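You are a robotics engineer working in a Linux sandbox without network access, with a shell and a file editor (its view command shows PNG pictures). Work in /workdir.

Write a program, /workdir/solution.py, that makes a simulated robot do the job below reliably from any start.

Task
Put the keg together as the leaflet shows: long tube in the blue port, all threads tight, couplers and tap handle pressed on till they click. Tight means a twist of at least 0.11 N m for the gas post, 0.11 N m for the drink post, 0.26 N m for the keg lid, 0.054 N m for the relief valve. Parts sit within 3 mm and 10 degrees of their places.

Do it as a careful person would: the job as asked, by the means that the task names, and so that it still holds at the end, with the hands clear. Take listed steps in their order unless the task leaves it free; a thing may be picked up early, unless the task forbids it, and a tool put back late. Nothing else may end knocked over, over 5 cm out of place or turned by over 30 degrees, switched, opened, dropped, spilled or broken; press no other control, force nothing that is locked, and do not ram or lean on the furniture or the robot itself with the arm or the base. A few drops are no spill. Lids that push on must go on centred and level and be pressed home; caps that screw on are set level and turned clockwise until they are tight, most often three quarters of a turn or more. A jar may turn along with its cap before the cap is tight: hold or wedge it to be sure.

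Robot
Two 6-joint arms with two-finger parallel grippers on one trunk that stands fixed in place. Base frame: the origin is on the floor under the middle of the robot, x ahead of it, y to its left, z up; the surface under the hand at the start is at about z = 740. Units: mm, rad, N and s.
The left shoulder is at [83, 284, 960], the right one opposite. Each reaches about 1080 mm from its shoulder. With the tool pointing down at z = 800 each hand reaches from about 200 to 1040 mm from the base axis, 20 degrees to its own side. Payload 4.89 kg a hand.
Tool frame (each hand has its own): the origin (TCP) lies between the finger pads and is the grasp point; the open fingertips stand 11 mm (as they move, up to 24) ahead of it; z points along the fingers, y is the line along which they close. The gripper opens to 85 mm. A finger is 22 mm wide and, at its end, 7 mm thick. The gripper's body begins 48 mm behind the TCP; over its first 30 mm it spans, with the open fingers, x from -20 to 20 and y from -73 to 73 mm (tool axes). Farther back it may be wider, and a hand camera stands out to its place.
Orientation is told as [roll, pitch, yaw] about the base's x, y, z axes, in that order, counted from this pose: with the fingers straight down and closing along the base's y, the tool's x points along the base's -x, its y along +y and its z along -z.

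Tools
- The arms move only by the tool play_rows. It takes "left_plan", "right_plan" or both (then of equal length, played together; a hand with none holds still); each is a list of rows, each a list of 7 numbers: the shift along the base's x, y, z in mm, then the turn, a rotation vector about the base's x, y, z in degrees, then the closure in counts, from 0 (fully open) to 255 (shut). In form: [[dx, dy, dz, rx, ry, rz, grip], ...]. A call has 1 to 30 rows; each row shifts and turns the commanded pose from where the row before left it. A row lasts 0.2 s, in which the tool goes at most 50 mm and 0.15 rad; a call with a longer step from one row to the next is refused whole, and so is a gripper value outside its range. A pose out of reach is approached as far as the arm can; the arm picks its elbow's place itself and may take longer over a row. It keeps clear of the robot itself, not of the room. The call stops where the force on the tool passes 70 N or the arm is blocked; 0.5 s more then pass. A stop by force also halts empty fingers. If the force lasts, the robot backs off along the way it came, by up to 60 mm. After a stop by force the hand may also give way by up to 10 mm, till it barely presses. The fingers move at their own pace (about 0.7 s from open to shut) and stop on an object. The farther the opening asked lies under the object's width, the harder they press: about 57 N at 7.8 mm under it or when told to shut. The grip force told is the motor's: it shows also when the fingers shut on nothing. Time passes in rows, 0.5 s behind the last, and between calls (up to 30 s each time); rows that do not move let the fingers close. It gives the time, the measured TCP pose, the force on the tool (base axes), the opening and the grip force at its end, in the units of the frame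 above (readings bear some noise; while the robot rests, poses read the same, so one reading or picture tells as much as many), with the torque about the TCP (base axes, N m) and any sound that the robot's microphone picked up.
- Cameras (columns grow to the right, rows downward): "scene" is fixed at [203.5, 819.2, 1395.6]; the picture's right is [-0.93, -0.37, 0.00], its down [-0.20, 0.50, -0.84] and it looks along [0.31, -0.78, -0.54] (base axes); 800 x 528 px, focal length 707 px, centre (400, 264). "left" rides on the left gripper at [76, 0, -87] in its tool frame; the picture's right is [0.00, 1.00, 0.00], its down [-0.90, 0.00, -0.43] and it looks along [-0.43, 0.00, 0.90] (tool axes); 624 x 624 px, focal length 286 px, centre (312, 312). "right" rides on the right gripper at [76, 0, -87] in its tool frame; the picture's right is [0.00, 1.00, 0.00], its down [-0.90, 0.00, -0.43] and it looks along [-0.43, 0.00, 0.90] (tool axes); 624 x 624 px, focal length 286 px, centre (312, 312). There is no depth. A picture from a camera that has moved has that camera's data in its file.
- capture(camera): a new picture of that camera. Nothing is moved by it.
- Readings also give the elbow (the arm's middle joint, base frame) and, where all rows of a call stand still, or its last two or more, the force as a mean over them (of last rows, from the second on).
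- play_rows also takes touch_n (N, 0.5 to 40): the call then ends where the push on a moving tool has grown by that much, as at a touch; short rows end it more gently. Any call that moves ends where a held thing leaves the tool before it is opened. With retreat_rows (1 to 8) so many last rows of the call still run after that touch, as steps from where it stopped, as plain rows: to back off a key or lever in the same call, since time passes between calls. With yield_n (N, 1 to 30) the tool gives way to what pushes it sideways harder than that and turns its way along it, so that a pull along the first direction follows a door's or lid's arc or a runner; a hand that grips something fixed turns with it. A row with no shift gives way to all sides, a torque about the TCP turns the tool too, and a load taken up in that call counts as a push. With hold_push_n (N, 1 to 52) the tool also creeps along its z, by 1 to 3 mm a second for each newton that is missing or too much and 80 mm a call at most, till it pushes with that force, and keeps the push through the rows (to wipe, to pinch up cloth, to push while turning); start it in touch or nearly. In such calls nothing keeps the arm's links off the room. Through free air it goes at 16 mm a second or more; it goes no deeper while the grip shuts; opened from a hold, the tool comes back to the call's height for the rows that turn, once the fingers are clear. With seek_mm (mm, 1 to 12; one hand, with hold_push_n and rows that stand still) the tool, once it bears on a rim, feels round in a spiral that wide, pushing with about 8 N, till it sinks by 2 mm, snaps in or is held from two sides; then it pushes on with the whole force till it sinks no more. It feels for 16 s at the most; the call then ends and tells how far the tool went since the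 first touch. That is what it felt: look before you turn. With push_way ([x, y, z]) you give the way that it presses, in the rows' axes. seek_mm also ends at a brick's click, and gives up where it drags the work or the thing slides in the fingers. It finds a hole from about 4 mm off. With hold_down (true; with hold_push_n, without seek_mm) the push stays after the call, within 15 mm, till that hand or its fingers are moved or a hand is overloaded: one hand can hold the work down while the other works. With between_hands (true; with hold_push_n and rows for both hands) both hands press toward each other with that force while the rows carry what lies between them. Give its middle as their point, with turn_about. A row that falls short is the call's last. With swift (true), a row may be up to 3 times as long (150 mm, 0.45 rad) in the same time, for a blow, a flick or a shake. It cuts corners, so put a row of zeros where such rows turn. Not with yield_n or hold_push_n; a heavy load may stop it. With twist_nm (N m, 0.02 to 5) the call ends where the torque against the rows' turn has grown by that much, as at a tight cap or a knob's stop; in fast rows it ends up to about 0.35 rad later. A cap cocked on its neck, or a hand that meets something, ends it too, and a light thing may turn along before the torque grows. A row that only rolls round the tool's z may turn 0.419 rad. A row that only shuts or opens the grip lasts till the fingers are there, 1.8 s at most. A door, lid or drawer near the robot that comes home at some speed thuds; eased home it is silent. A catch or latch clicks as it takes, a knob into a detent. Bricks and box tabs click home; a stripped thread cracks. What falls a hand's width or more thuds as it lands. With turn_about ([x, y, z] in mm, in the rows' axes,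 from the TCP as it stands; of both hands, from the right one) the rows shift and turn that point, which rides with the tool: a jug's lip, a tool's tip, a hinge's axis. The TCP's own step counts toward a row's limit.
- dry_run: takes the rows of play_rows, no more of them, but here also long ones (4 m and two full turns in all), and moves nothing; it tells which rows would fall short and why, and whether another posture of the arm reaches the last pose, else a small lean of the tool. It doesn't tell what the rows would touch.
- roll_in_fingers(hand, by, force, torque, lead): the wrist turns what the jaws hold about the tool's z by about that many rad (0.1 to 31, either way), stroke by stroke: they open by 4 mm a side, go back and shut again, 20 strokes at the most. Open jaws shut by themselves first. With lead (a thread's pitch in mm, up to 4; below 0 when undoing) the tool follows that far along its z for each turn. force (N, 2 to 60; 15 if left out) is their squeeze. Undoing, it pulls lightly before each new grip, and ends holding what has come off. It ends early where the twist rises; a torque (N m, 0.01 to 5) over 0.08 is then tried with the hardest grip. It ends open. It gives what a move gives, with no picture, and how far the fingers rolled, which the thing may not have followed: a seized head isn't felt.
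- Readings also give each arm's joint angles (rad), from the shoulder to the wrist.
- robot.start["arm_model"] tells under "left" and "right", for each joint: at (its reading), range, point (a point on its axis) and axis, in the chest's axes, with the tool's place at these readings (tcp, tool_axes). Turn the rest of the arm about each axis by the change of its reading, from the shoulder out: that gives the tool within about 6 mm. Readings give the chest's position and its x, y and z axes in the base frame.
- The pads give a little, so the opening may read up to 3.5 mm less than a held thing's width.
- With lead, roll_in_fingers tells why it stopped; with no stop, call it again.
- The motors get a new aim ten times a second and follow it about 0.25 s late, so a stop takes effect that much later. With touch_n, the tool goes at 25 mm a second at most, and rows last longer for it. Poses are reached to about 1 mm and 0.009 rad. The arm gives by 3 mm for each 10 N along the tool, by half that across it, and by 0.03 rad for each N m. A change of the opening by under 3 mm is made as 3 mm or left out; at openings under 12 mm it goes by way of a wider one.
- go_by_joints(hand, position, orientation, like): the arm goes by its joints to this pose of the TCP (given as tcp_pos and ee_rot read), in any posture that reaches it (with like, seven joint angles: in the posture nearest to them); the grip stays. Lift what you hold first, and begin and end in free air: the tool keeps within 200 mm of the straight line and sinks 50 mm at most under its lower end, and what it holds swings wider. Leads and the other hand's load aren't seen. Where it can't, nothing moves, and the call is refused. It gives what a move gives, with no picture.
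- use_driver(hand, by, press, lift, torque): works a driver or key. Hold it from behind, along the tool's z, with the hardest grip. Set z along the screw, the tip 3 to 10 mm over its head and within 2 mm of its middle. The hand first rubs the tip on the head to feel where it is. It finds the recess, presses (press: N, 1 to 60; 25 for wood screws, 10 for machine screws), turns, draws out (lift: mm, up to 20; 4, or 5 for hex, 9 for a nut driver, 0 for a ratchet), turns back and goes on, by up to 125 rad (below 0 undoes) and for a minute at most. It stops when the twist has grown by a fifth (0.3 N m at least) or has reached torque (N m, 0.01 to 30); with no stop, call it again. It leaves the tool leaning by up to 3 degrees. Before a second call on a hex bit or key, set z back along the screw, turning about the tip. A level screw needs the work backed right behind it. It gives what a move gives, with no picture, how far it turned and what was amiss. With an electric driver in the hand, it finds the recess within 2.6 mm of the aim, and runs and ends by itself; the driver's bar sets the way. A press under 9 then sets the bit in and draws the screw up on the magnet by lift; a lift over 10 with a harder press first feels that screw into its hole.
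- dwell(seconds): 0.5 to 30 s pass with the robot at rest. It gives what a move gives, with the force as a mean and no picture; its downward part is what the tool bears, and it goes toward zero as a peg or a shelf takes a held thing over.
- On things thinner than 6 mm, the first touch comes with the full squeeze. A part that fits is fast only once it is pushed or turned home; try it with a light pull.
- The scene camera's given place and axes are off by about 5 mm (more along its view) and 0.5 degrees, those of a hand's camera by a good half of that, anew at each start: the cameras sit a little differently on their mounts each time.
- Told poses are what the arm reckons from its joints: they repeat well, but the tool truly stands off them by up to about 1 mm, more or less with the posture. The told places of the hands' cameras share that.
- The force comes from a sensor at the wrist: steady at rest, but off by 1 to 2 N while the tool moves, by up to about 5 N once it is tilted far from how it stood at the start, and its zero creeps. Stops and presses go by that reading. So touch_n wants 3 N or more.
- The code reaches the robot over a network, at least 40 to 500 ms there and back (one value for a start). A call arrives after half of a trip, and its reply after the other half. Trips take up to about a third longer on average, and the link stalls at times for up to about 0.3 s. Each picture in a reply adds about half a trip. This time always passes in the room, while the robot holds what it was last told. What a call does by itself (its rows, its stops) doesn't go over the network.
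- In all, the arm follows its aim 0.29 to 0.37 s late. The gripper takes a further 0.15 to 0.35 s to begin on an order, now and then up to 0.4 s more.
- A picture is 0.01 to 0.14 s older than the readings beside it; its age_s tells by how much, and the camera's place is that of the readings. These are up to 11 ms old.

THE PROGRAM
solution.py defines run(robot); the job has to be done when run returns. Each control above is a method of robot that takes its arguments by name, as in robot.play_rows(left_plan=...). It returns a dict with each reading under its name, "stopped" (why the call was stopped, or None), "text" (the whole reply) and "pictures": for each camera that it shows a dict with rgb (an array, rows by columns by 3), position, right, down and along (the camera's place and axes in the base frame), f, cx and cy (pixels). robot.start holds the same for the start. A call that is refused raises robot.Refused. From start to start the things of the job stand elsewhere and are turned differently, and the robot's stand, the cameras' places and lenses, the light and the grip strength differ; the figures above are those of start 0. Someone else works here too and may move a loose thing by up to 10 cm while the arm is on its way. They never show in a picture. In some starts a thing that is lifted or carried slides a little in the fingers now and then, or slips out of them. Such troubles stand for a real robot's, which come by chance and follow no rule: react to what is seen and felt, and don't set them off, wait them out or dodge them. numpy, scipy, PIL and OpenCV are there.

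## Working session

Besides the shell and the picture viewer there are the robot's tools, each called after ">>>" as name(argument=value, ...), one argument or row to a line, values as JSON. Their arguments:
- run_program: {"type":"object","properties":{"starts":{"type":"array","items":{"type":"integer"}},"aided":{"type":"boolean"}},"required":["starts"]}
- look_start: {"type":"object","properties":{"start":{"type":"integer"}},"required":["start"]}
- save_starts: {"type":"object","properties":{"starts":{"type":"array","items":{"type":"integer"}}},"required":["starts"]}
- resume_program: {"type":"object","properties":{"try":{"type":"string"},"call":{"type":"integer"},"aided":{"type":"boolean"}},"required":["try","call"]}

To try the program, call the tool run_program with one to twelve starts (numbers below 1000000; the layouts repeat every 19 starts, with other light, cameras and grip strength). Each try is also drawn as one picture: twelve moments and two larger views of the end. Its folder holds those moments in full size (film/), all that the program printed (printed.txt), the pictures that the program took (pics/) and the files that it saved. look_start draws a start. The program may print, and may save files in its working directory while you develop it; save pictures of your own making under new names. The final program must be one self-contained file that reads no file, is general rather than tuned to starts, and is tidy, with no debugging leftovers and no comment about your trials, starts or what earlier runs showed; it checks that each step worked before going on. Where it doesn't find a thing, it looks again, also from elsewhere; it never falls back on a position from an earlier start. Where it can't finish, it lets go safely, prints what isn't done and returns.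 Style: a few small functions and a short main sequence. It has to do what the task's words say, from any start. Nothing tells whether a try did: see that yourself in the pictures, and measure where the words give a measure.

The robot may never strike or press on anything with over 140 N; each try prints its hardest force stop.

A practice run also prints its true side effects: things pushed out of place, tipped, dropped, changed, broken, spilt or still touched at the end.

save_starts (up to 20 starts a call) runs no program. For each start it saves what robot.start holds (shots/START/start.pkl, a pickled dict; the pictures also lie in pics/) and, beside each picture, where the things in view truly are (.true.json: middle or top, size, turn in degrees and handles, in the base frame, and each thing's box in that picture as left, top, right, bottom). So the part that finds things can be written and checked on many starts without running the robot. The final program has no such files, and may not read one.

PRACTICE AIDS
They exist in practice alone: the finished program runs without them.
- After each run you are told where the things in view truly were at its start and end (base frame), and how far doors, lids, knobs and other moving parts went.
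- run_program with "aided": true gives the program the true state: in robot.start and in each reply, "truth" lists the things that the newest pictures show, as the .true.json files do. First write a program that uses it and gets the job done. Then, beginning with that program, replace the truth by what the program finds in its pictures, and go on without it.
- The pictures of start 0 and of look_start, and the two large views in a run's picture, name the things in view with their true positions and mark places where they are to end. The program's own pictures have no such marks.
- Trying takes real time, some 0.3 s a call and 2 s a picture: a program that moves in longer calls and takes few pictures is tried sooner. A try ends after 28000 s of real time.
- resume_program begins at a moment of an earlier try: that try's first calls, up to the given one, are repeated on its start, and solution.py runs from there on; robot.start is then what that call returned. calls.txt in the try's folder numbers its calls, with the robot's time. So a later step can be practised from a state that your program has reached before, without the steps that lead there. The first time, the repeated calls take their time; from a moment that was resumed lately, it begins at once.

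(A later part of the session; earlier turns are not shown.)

>>> run_program(
  starts=[69,70,71,72],
  aided=true,
)

```text
start 69: the program ran to its end; ended at 2103 s after 1097 calls; force stops 0; side effects: none; picture: runs/030_start69/film.png
truly, at the start (base frame, mm): small keg middle [477.0, 23.0, 813.0], turned -87.0 degrees; short gas tube middle [347.0, -1.0, 769.0], turned -101.0 degrees; long dip tube middle [523.0, 150.0, 813.0], turned -90.0 degrees; sprung poppet middle [455.0, 239.0, 753.0], turned -170.0 degrees; neck gasket middle [368.0, -117.0, 745.0], turned 102.0 degrees; gas post middle [610.0, 119.0, 751.0], turned 107.0 degrees; gas coupler middle [499.0, -178.0, 753.0], turned 1.0 degrees; drink post middle [291.0, -48.0, 751.0], turned 176.0 degrees; tap coupler middle [607.0, -131.0, 750.0], turned -131.0 degrees; keg lid middle [398.0, -197.0, 755.0], turned 8.0 degrees; relief valve middle [628.0, -15.0, 750.0], turned -79.0 degrees; tap handle middle [290.0, 23.0, 750.0], turned 116.0 degrees; end panel middle [500.0, -336.0, 844.0], turned -90.0 degrees; end panel middle [500.0, -372.0, 844.0], turned -90.0 degrees; keg leaflet middle [766.0, 9.0, 873.0], turned -91.0 degrees; enamel tray middle [510.0, 455.0, 750.0], turned -90.0 degrees
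truly, at the end (base frame, mm): small keg middle [477.0, 22.0, 813.0], turned -87.0 degrees; gas post middle [473.0, 84.0, 890.0], turned 95.0 degrees; gas coupler middle [481.0, 84.0, 918.0], turned -87.0 degrees; drink post middle [481.0, -40.0, 890.0], turned -76.0 degrees; tap coupler middle [463.0, -41.0, 924.0], turned -87.0 degrees; keg lid middle [477.0, 22.0, 889.0], turned 5.0 degrees; relief valve middle [477.0, 22.0, 908.0], turned -99.0 degrees; tap handle middle [481.0, -40.0, 967.0], turned 91.0 degrees; end panel middle [500.0, -372.0, 844.0], turned -90.0 degrees; side slat middle [440.0, -444.0, 771.0], turned 0.0 degrees; carrier base middle [445.0, -605.0, 746.0], turned -90.0 degrees; carrying handle middle [326.0, -605.0, 761.0], turned 0.0 degrees; side slat middle [440.0, -408.0, 771.0], turned 0.0 degrees; end panel middle [500.0, -336.0, 844.0], turned -90.0 degrees; handle rest middle [325.0, -605.0, 749.0], turned -90.0 degrees; handle knob middle [550.0, -545.0, 750.0], turned -90.0 degrees
The keg is put together.

start 70: the program ran to its end; ended at 2510 s after 1263 calls; force stops 0; side effects: none; picture: runs/030_start70/film.png
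truly, at the start (base frame, mm): small keg middle [433.0, 59.0, 813.0], turned -83.0 degrees; short gas tube middle [467.0, 258.0, 769.0], turned 32.0 degrees; sprung poppet middle [513.0, 286.0, 753.0], turned -126.0 degrees; long dip tube middle [632.0, 200.0, 813.0], turned -90.0 degrees; sprung poppet middle [553.0, 32.0, 753.0], turned 124.0 degrees; neck gasket middle [666.0, -113.0, 745.0], turned -84.0 degrees; gas post middle [569.0, 302.0, 751.0], turned -111.0 degrees; gas coupler middle [586.0, 89.0, 753.0], turned -71.0 degrees; drink post middle [690.0, 130.0, 751.0], turned 67.0 degrees; tap coupler middle [615.0, -17.0, 750.0], turned -24.0 degrees; keg lid middle [458.0, -167.0, 755.0], turned 10.0 degrees; relief valve middle [587.0, -197.0, 750.0], turned 172.0 degrees; tap handle middle [710.0, -5.0, 750.0], turned 61.0 degrees; end panel middle [600.0, -286.0, 844.0], turned -90.0 degrees; end panel middle [600.0, -322.0, 844.0], turned -90.0 degrees; short divider middle [478.0, -286.0, 771.0], turned -90.0 degrees
truly, at the end (base frame, mm): small keg middle [433.0, 59.0, 813.0], turned -83.0 degrees; gas post middle [425.0, 121.0, 890.0], turned 99.0 degrees; gas coupler middle [432.0, 122.0, 918.0], turned -82.0 degrees; drink post middle [440.0, -2.0, 890.0], turned 101.0 degrees; tap coupler middle [423.0, -5.0, 924.0], turned -83.0 degrees; keg lid middle [433.0, 59.0, 889.0], turned 6.0 degrees; relief valve middle [433.0, 59.0, 908.0], turned 169.0 degrees; tap handle middle [440.0, -2.0, 967.0], turned 114.0 degrees; flask funnel middle [430.0, 560.0, 768.0], turned -90.0 degrees; carrying handle middle [426.0, -555.0, 761.0], turned 0.0 degrees; handle rest middle [425.0, -555.0, 749.0], turned -90.0 degrees; small sieve middle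 [430.0, 477.0, 748.0], turned -90.0 degrees; carrier base middle [545.0, -555.0, 746.0], turned -90.0 degrees; wooden lid middle [430.0, 395.0, 754.0], turned -90.0 degrees; side slat middle [540.0, -394.0, 771.0], turned 0.0 degrees; enamel tray middle [610.0, 505.0, 750.0], turned -90.0 degrees
Trouble: the relief valve is not where it was seen
Trouble: the left arm was stopped: stopped in row 2 (left hand): the held thing left the tool; the commanded pose is now the measured one
The keg is put together.

start 71: the program ran to its end; ended at 1997 s after 963 calls; force stops 0; side effects: none; picture: runs/030_start71/film.png
truly, at the start (base frame, mm): small keg middle [441.0, -11.0, 813.0], turned -87.0 degrees; short gas tube middle [548.0, 242.0, 769.0], turned -48.0 degrees; sprung poppet middle [314.0, -6.0, 753.0], turned 75.0 degrees; long dip tube middle [505.0, 147.0, 813.0], turned -102.0 degrees; sprung poppet middle [583.0, 231.0, 753.0], turned 91.0 degrees; neck gasket middle [577.0, -136.0, 745.0], turned 96.0 degrees; gas post middle [481.0, 249.0, 751.0], turned 16.0 degrees; gas coupler middle [460.0, -159.0, 753.0], turned 156.0 degrees; drink post middle [574.0, 157.0, 751.0], turned -14.0 degrees; tap coupler middle [484.0, -269.0, 750.0], turned -63.0 degrees; keg lid middle [291.0, -80.0, 755.0], turned -147.0 degrees; relief valve middle [651.0, -225.0, 750.0], turned 52.0 degrees; tap handle middle [396.0, -220.0, 750.0], turned -72.0 degrees; end panel middle [500.0, -336.0, 844.0], turned -90.0 degrees; end panel middle [500.0, -372.0, 844.0], turned -90.0 degrees; keg leaflet middle [756.0, 36.0, 873.0], turned -96.0 degrees
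truly, at the end (base frame, mm): small keg middle [441.0, -11.0, 813.0], turned -88.0 degrees; gas post middle [438.0, 51.0, 890.0], turned 97.0 degrees; gas coupler middle [445.0, 51.0, 918.0], turned -88.0 degrees; drink post middle [443.0, -73.0, 890.0], turned 96.0 degrees; tap coupler middle [426.0, -74.0, 924.0], turned -87.0 degrees; keg lid middle [441.0, -11.0, 889.0], turned -155.0 degrees; relief valve middle [441.0, -11.0, 908.0], turned -89.0 degrees; tap handle middle [443.0, -73.0, 967.0], turned -89.0 degrees; small flask middle [330.0, 595.0, 781.0], turned -90.0 degrees; flask funnel middle [330.0, 510.0, 768.0], turned -90.0 degrees; end panel middle [500.0, -372.0, 844.0], turned -90.0 degrees; side slat middle [440.0, -444.0, 771.0], turned 0.0 degrees; carrier base middle [445.0, -605.0, 746.0], turned -90.0 degrees; carrying handle middle [326.0, -605.0, 761.0], turned 0.0 degrees; side slat middle [440.0, -408.0, 771.0], turned 0.0 degrees; end panel middle [500.0, -336.0, 844.0], turned -90.0 degrees
The keg is put together.

start 72: the program ran to its end; ended at 2447 s after 1076 calls; force stops 0; side effects: none; picture: runs/030_start72/film.png
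truly, at the start (base frame, mm): small keg middle [568.0, 8.0, 813.0], turned -92.0 degrees; short gas tube middle [437.0, 131.0, 769.0], turned -138.0 degrees; sprung poppet middle [365.0, -66.0, 753.0], turned 74.0 degrees; long dip tube middle [675.0, 167.0, 813.0], turned -82.0 degrees; sprung poppet middle [438.0, 170.0, 753.0], turned 161.0 degrees; neck gasket middle [422.0, 48.0, 745.0], turned -177.0 degrees; gas post middle [396.0, 216.0, 751.0], turned -43.0 degrees; gas coupler middle [402.0, -269.0, 753.0], turned -18.0 degrees; drink post middle [727.0, 64.0, 751.0], turned -100.0 degrees; tap coupler middle [579.0, -151.0, 750.0], turned -132.0 degrees; keg lid middle [403.0, -146.0, 755.0], turned -46.0 degrees; relief valve middle [482.0, -222.0, 750.0], turned -77.0 degrees; tap handle middle [692.0, -117.0, 750.0], turned 98.0 degrees; enamel tray middle [610.0, 455.0, 750.0], turned -90.0 degrees; tube rack middle [603.0, 157.0, 757.0], turned -82.0 degrees; end panel middle [600.0, -336.0, 844.0], turned -90.0 degrees
truly, at the end (base frame, mm): small keg middle [567.0, 7.0, 813.0], turned -93.0 degrees; gas post middle [570.0, 69.0, 890.0], turned 98.0 degrees; gas coupler middle [578.0, 69.0, 918.0], turned -93.0 degrees; drink post middle [565.0, -55.0, 890.0], turned 98.0 degrees; tap coupler middle [547.0, -54.0, 924.0], turned -91.0 degrees; keg lid middle [567.0, 7.0, 889.0], turned -52.0 degrees; relief valve middle [567.0, 7.0, 908.0], turned -89.0 degrees; tap handle middle [565.0, -55.0, 967.0], turned -112.0 degrees; small flask middle [430.0, 595.0, 781.0], turned -90.0 degrees; carrying handle middle [426.0, -605.0, 761.0], turned 0.0 degrees; handle rest middle [425.0, -605.0, 749.0], turned -90.0 degrees; side slat middle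 [540.0, -444.0, 771.0], turned 0.0 degrees; carrier base middle [545.0, -605.0, 746.0], turned -90.0 degrees; side slat middle [540.0, -408.0, 771.0], turned 0.0 degrees; end panel middle [600.0, -372.0, 844.0], turned -90.0 degrees; short divider middle [478.0, -372.0, 771.0], turned -90.0 degrees
Trouble: the gas post is not where it was seen
The keg is put together.
```

```bash
cd /workdir; cat dev/why.py; for s in 69 70 71 72; do echo == $s; grep -E "twist|press|trouble|choice.*pinches" runs/030_start$s/log.txt | cut -c1-170; done
```

```text
import sys,re
run=sys.argv[1]; B=int(sys.argv[2]) if len(sys.argv)>2 else 4
L=[l.rstrip() for l in open(f'/workdir/runs/{run}/log.txt') if 'dry_run' not in l and ' cal ' not in l and 'hardest press' not in l]
last=-1; kind=''
for i,l in enumerate(L):
    if ' trouble ' in l:
        m=re.search('(long tube|short tube|poppet|drink post|gas post|gasket|lid|relief valve|gas coupler|tap coupler|tap handle)',l); kind=m.group(1) if m else kind
        seg=[x for x in L[last+1:i+1] if ' found ' not in x or ' found '+kind in x]
        f=[x for x in seg if ' found ' in x]
        if 'dropped' in l: print(*[x[:150] for x in seg if 'DROP' in x],sep='\n')
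        else: print(*[x[:150] for x in (f if len(seg)>B+1 else [])+seg[-B-1:]],sep='\n')
        last=i
== 69
   #380 roll_in_fingers fingers rolled: 18.064 strokes: 8 stopped: the twist at the wrist rose to the torque asked for
#388 t715 twist drink post 3 [0.15 0.01 0.17]
   #483 roll_in_fingers fingers rolled: 0.681 strokes: 2 stopped: the twist at the wrist rose to the torque asked for
#498 t978 twist gas post 10 [0.1  0.11 0.11 0.13 0.13 0.13 0.13 0.15 0.16 0.18]
   #611 roll_in_fingers fingers rolled: 0.349 strokes: 2 stopped: the twist at the wrist rose to the torque asked for
#660 t1322 twist lid 43 [0.05 0.03 0.03 0.03 0.05 0.11 0.15 0.17 0.22 0.26 0.31 0.46]
#677 t1349 choice relief valve pinches right 34.0 24.803 [16.  0.]
   #782 roll_in_fingers fingers rolled: 17.89 strokes: 8 stopped: the twist at the wrist rose to the torque asked for
#788 t1604 twist relief valve 1 [0.11]
#886 t1762 press [-6.1  4.1 31.1] -0.957
#990 t1929 press [-5.3  2.4 30.7] -1.154
#1078 t2073 press [ 0.2 -1.5 12.1] -1.356
== 70
   #371 roll_in_fingers fingers rolled: 0.663 strokes: 2 stopped: the twist at the wrist rose to the torque asked for
#381 t721 twist drink post 5 [0.12 0.13 0.15 0.16 0.17]
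   #458 roll_in_fingers fingers rolled: 0.663 strokes: 2 stopped: the twist at the wrist rose to the torque asked for
#471 t961 twist gas post 8 [0.1  0.13 0.11 0.13 0.14 0.14 0.15 0.18]
#633 t1305 twist lid 42 [0.04 0.03 0.03 0.02 0.05 0.06 0.12 0.21 0.25 0.25 0.35 0.45]
#669 t1359 trouble the relief valve is not where it was seen
   #841 roll_in_fingers fingers rolled: 17.855 strokes: 8 stopped: the twist at the wrist rose to the torque asked for
#848 t1762 twist relief valve 2 [0.09 0.34]
#935 t1924 press [-5.  -4.4 27.7] -1.14
#1030 t2091 press [-3.8 -3.2 32.9] -1.138
#1059 t2142 trouble the left arm was stopped: stopped in row 2 (left hand): the held thing left the tool; the commanded pose is now the measured one
#1252 t2488 press [-0.2 -1.8  8.9] -0.836
== 71
   #361 roll_in_fingers fingers rolled: 0.663 strokes: 2 stopped: the twist at the wrist rose to the torque asked for
#376 t728 twist drink post 10 [0.11 0.11 0.09 0.11 0.13 0.12 0.12 0.15 0.14 0.18]
   #459 roll_in_fingers fingers rolled: 0.663 strokes: 2 stopped: the twist at the wrist rose to the torque asked for
#473 t979 twist gas post 9 [0.09 0.1  0.1  0.12 0.12 0.16 0.13 0.15 0.19]
#601 t1292 twist lid 42 [0.05 0.05 0.02 0.03 0.06 0.12 0.15 0.23 0.25 0.22 0.33 0.43]
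   #681 roll_in_fingers fingers rolled: 18.029 strokes: 8 stopped: the twist at the wrist rose to the torque asked for
#687 t1509 twist relief valve 1 [0.11]
#773 t1663 press [-1.8  1.8 18.3] -1.447
#861 t1821 press [-2.2  1.8 18.6] -1.954
#953 t1975 press [-1.6  0.8 21.6] -1.356
== 72
   #344 roll_in_fingers fingers rolled: 0.489 strokes: 2 stopped: the twist at the wrist rose to the torque asked for
#357 t787 twist drink post 8 [0.13 0.12 0.11 0.15 0.14 0.15 0.15 0.17]
#379 t826 trouble the gas post is not where it was seen
   #555 roll_in_fingers fingers rolled: 0.663 strokes: 2 stopped: the twist at the wrist rose to the torque asked for
#568 t1302 twist gas post 8 [0.1  0.11 0.11 0.12 0.14 0.16 0.16 0.17]
#703 t1638 twist lid 37 [0.05 0.04 0.05 0.05 0.04 0.04 0.04 0.07 0.13 0.17 0.27 0.38]
   #786 roll_in_fingers fingers rolled: 17.855 strokes: 8 stopped: the twist at the wrist rose to the torque asked for
#796 t1890 twist relief valve 5 [0.08 0.08 0.05 0.08 0.11]
#891 t2070 press [-6.   3.5 33.3] -1.145
#976 t2241 press [-4.  -0.6 28.9] -1.843
#1062 t2418 press [-2.8  0.2 20.2] -1.243
```

View /workdir/runs/030_start70/film.png

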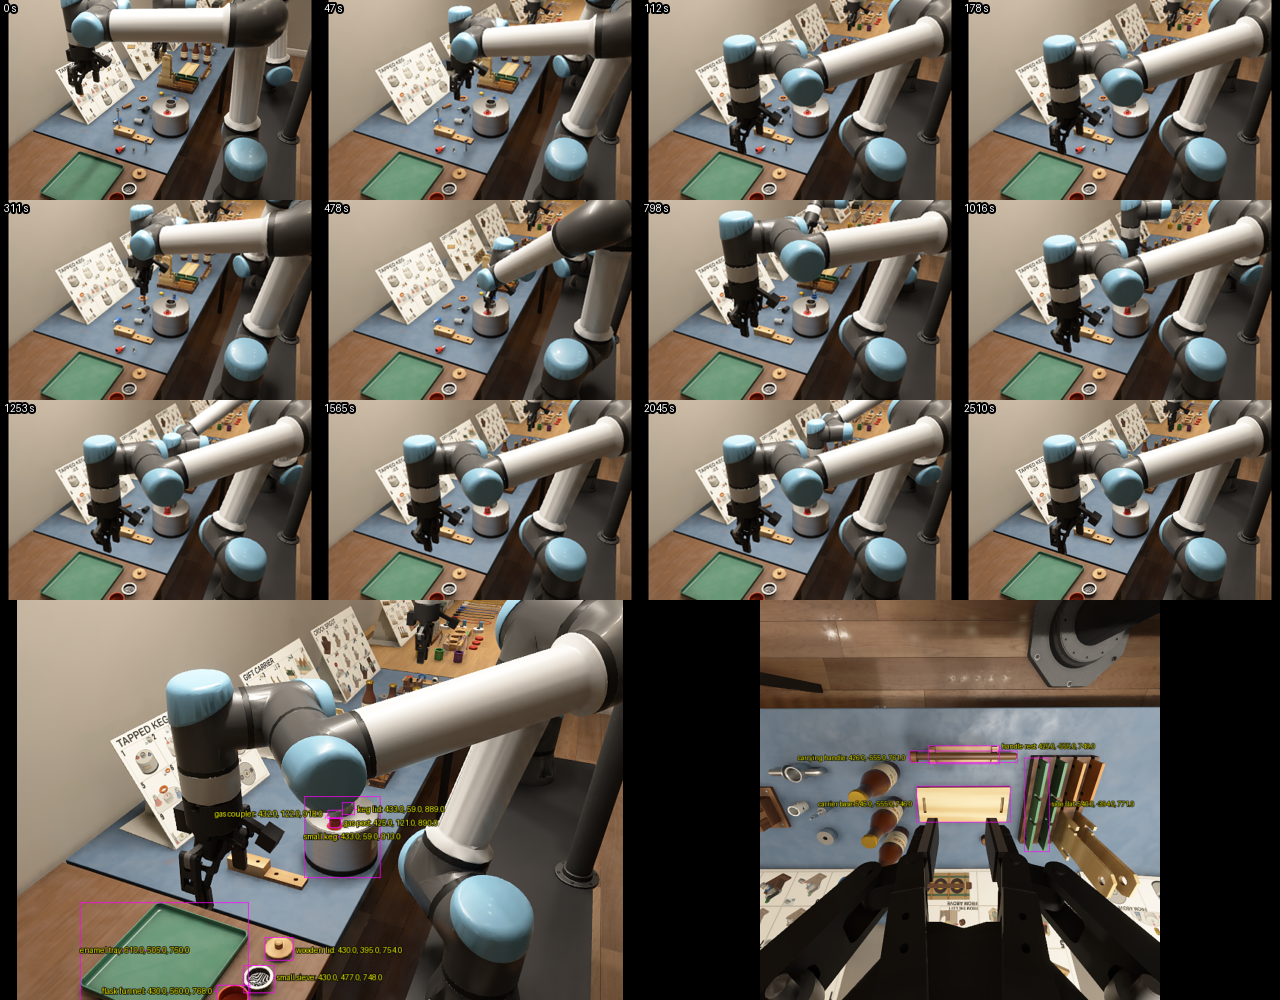

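```bash
cd /workdir; grep -h "twist relief" runs/0[23]*/log.txt | cut -c1-120; grep -il crack runs/*/log.txt; grep -h -o "heard[^\n]*" runs/030*/log.txt | sort | uniq -c | head; python3 dev/why.py 030_start70 6; python3 dev/why.py 030_start72 4; sed -n '/#1059 t2142/,$p' runs/030_start70/log.txt | grep -v dry_run | cut -c1-190 | head -50
```

```text
#810 t1700 twist relief valve [0.09 0.09 0.1 ]
#724 t1614 twist relief valve [0.09 0.1 ]
#1025 t2046 twist relief valve [0.09 0.1 ]
#857 t1714 twist relief valve [0.07 0.2 ]
#689 t1414 twist relief valve [0.1]
#729 t1459 twist relief valve [0.09 0.09 0.1 ]
#2163 t3894 twist relief valve 1 [0.11]
#1543 t3110 twist relief valve 1 [0.1]
#842 t1680 twist relief valve 1 [0.3]
#787 t1734 twist relief valve 4 [0.07 0.08 0.09 0.1 ]
#705 t1458 twist relief valve 1 [0.1]
#788 t1604 twist relief valve 1 [0.11]
#848 t1762 twist relief valve 2 [0.09 0.34]
#687 t1509 twist relief valve 1 [0.11]
#796 t1890 twist relief valve 5 [0.08 0.08 0.05 0.08 0.11]
     12 heard: s
#115 t179 found relief valve [(0.108, 3), (0.099, 2), (0.011, 403)]
#633 t1305 twist lid 42 [0.04 0.03 0.03 0.02 0.05 0.06 0.12 0.21 0.25 0.25 0.35 0.45]
#651 t1327 keg [ 0.23  0.09 -0.12] 0.50
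#651 t1327 inspect lid [-0.05  0.11  0.02 -0.02 -0.05 -0.  ] 0.50 T [ 0.5 -0.8] z[134. 164.] tilt 0 yaw 6.0
#660 t1343 choice relief valve grasps left 24.834 20 [-0.  0.]
#667 t1355 pre relief valve 0.48 [-0.38 -0.89 -0.05] margin 0.20
#669 t1359 pre relief valve 0.09 [-50.78  34.52  -0.06] margin 0.13
#669 t1359 trouble the relief valve is not where it was seen
#770 t1535 found relief valve [(0.117, 3), (0.039, 4), (0.029, 4)]
#1051 t2128 pre tap handle 0.54 [ 0.75 -0.32 -0.98] margin 0.54
#1053 t2132 pre tap handle 0.54 [ 0.52 -0.52 -0.99] margin 0.74
#1055 t2136 pre tap handle 0.48 [ 0.63 -0.27 -0.92] margin 0.61
#1057 t2139 pre tap handle 0.46 [ 0.52 -0.21 -0.81] margin 0.50
#1058 t2141 grasp tap handle left w 17.9 gf 28.5 lean 0
   #1059 play_rows stopped in row 2 (left hand): the held thing left the tool; the commanded pose is now the measured one
#1059 t2142 trouble the left arm was stopped: stopped in row 2 (left hand): the held thing left the tool; the commanded pose is now the measured one
#98 t190 found gas post [(0.048, 3), (0.012, 450), (0.011, 367)]
#365 t799 inspect drink post [-0.16 -0.11  1.08  0.35 -0.19 11.1 ] 0.52 T [60.3  0.2] z[129. 171.] tilt 0 yaw 98.0
#372 t813 choice gas post grasps left 0.0 27 [-0.  0.]
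#377 t822 pre gas post 0.55 [ 2.21 -1.04 -0.17] margin 0.52
#379 t826 pre gas post 0.07 [ -0.49 -90.27  -0.17] margin 0.15
#379 t826 trouble the gas post is not where it was seen
#1059 t2142 trouble the left arm was stopped: stopped in row 2 (left hand): the held thing left the tool; the commanded pose is now the measured one
#1155 t2289 cal 0.484 [-0.6   0.05  0.04  0.    0.    0.   -0.26  0.19  0.01]
#1177 t2342 cal 0.505 [-0.48 -0.27  0.5  -0.    0.    0.   -0.32  1.75  0.01]
#1177 t2342 found tap handle [(0.108, 1)]
#1178 t2342 choice tap handle grasps left 0.0 17.5 [-0.  0.]
#1185 t2378 pre tap handle 0.54 [ 1.19 -0.43 -1.05] margin 0.57
#1187 t2382 pre tap handle 0.54 [ 0.84 -0.94 -1.05] margin 0.78
#1189 t2385 pre tap handle 0.51 [ 0.59 -0.76 -0.99] margin 0.68
#1191 t2388 pre tap handle 0.47 [ 0.87 -0.95 -0.94] margin 0.59
#1192 t2390 grasp tap handle left w 17.6 gf 23.8 lean 0
#1201 t2404 held tap handle [-0.37 -0.83  1.05  0.13 -0.02  0.  ] 0.45 [-0.01  0.85  0.68] tilt 45.4 T [599.0, -148.0, 1074.0] z[305. 362.] tilt 45 yaw 123.0
#1208 t2412 offer tap handle [ 0.76  0.7   0.55 -0.22  0.41  0.42] 0.41 [-1.28 -0.92  0.06]
#1211 t2417 grasp tap handle right w 21.8 gf 20.3 lean 45
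#1224 t2437 held tap handle [ 0.38 -0.61 -0.43  0.14  0.32 -0.  ] 0.50 [ 0.12 -0.64 -0.9 ] tilt 0.4 T [441.0, -3.0, 991.0] z[225. 277.] tilt 1 yaw 114.0
#1224 t2437 keg [-0.22 -0.05  0.02] 0.52
#1227 t2445 side [-0.76 -0.58  0.11 -0.32] 0.46
#1228 t2445 held tap handle [-0.44  0.02  0.51  0.15  0.05 -0.  ] 0.50 [-0.36 -0.68 -0.38] tilt 0.6 T [441.0, -3.0, 991.0] z[225. 277.] tilt 1 yaw 114.0
#1231 t2449 side [-0.89 -0.53  0.13 -0.34] 0.45
#1232 t2449 held tap handle [ 0.3   0.21 -0.03 -0.2  -0.08 -0.  ] 0.52 [-0.64 -0.52 -0.51] tilt 0.4 T [440.0, -2.0, 991.0] z[225. 277.] tilt 1 yaw 114.0
#1238 t2462 down tap handle [-0.06 -0.19  0.52]
#1245 t2470 keg [ 0.18 -0.    0.  ] 0.50
#1245 t2470 inspect tap handle [ 0.5   0.01 -1.    0.11 -0.23  0.  ] 0.46 T [62.2 -0.4] z[202. 254.] tilt 0 yaw 114.0
   #1252 play_rows heard: snap
#1252 t2488 press [-0.2 -1.8  8.9] -0.836
#1259 t2496 keg [-0.09  0.23  0.04] 0.51
#1259 t2496 inspect tap handle [ 0.54 -0.18 -0.89  0.19 -0.16  0.  ] 0.45 T [62.3 -1.4] z[201. 253.] tilt 0 yaw 114.0
```

```bash
cd /workdir; cat dev/build.sh; awk 'length>120 {print FILENAME":"FNR": "length}' src/*.py; grep -h -B3 "held thing left" runs/0*/log.txt | grep -E "grasp|held |offer|left the tool" | grep -v trouble | cut -c1-130 | head -40; python3 -m pyflakes --version 2>/dev/null; python3 --version
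```

```text
#!/bin/bash
# usage: build.sh letters [tail files...]
cd /workdir; L=$1; shift
cat $(ls src/[$L]_*.py) "$@" > solution.py; python3 -m py_compile solution.py && wc -l solution.py
src/b_fit.py:74: 125
src/b_fit.py:156: 121
src/b_fit.py:163: 121
src/b_fit.py:167: 121
src/c_parts.py:2: 124
src/c_parts.py:20: 122
src/c_parts.py:77: 121
src/c_parts.py:93: 123
src/d_arm.py:4: 123
src/e_find.py:52: 122
src/e_find.py:122: 130
src/e_find.py:129: 132
src/f_bench.py:16: 124
src/f_bench.py:144: 128
src/f_bench.py:153: 121
src/f_bench.py:208: 128
src/f_bench.py:210: 122
src/f_bench.py:219: 122
src/g_work.py:13: 128
src/g_work.py:194: 144
src/g_work.py:197: 124
src/g_work.py:263: 132
src/g_work.py:275: 123
src/g_work.py:289: 121
#120 t215 grasp long tube left w 13.7 gf 26.3 lean 0
   #121 play_rows stopped in row 2 (left hand): the held thing left the tool; the commanded pose is now the measured one
#754 t1498 grasp gas coupler right w 29.5 gf 34.4 lean 0
   #757 play_rows stopped in row 4 (right hand): the held thing left the tool; the commanded pose is now the measured one
   #712 play_rows stopped in row 1 (left hand): the held thing left the tool; the commanded pose is now the measured one
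#127 t226 grasp long tube left w 14.3 gf 26.6 lean 0
   #129 play_rows stopped in row 3 (left hand): the held thing left the tool; the commanded pose is now the measured one
#2412 t4301 grasp tap coupler right w 30.1 gf 23.1 lean 0
   #2413 play_rows stopped in row 2 (right hand): the held thing left the tool; the commanded pose is now the measured one
#306 t522 grasp drink post left w 26.4 gf 30.0 lean 0
   #309 play_rows heard: thud stopped in row 6 (left hand): the held thing left the tool; the commanded pose is now the measured o
#1760 t3480 grasp tap handle right w 18.0 gf 40.1 lean 0
   #1767 play_rows heard: thud stopped in row 25 (right hand): the held thing left the tool; the commanded pose is now the measure
#1063 t2085 grasp tap handle right w 0.0 gf 44.6 lean 26
   #1064 play_rows stopped in row 3 (right hand): the held thing left the tool; the commanded pose is now the measured one
#1058 t2141 grasp tap handle left w 17.9 gf 28.5 lean 0
   #1059 play_rows stopped in row 2 (left hand): the held thing left the tool; the commanded pose is now the measured one
Python 3.13.15
```

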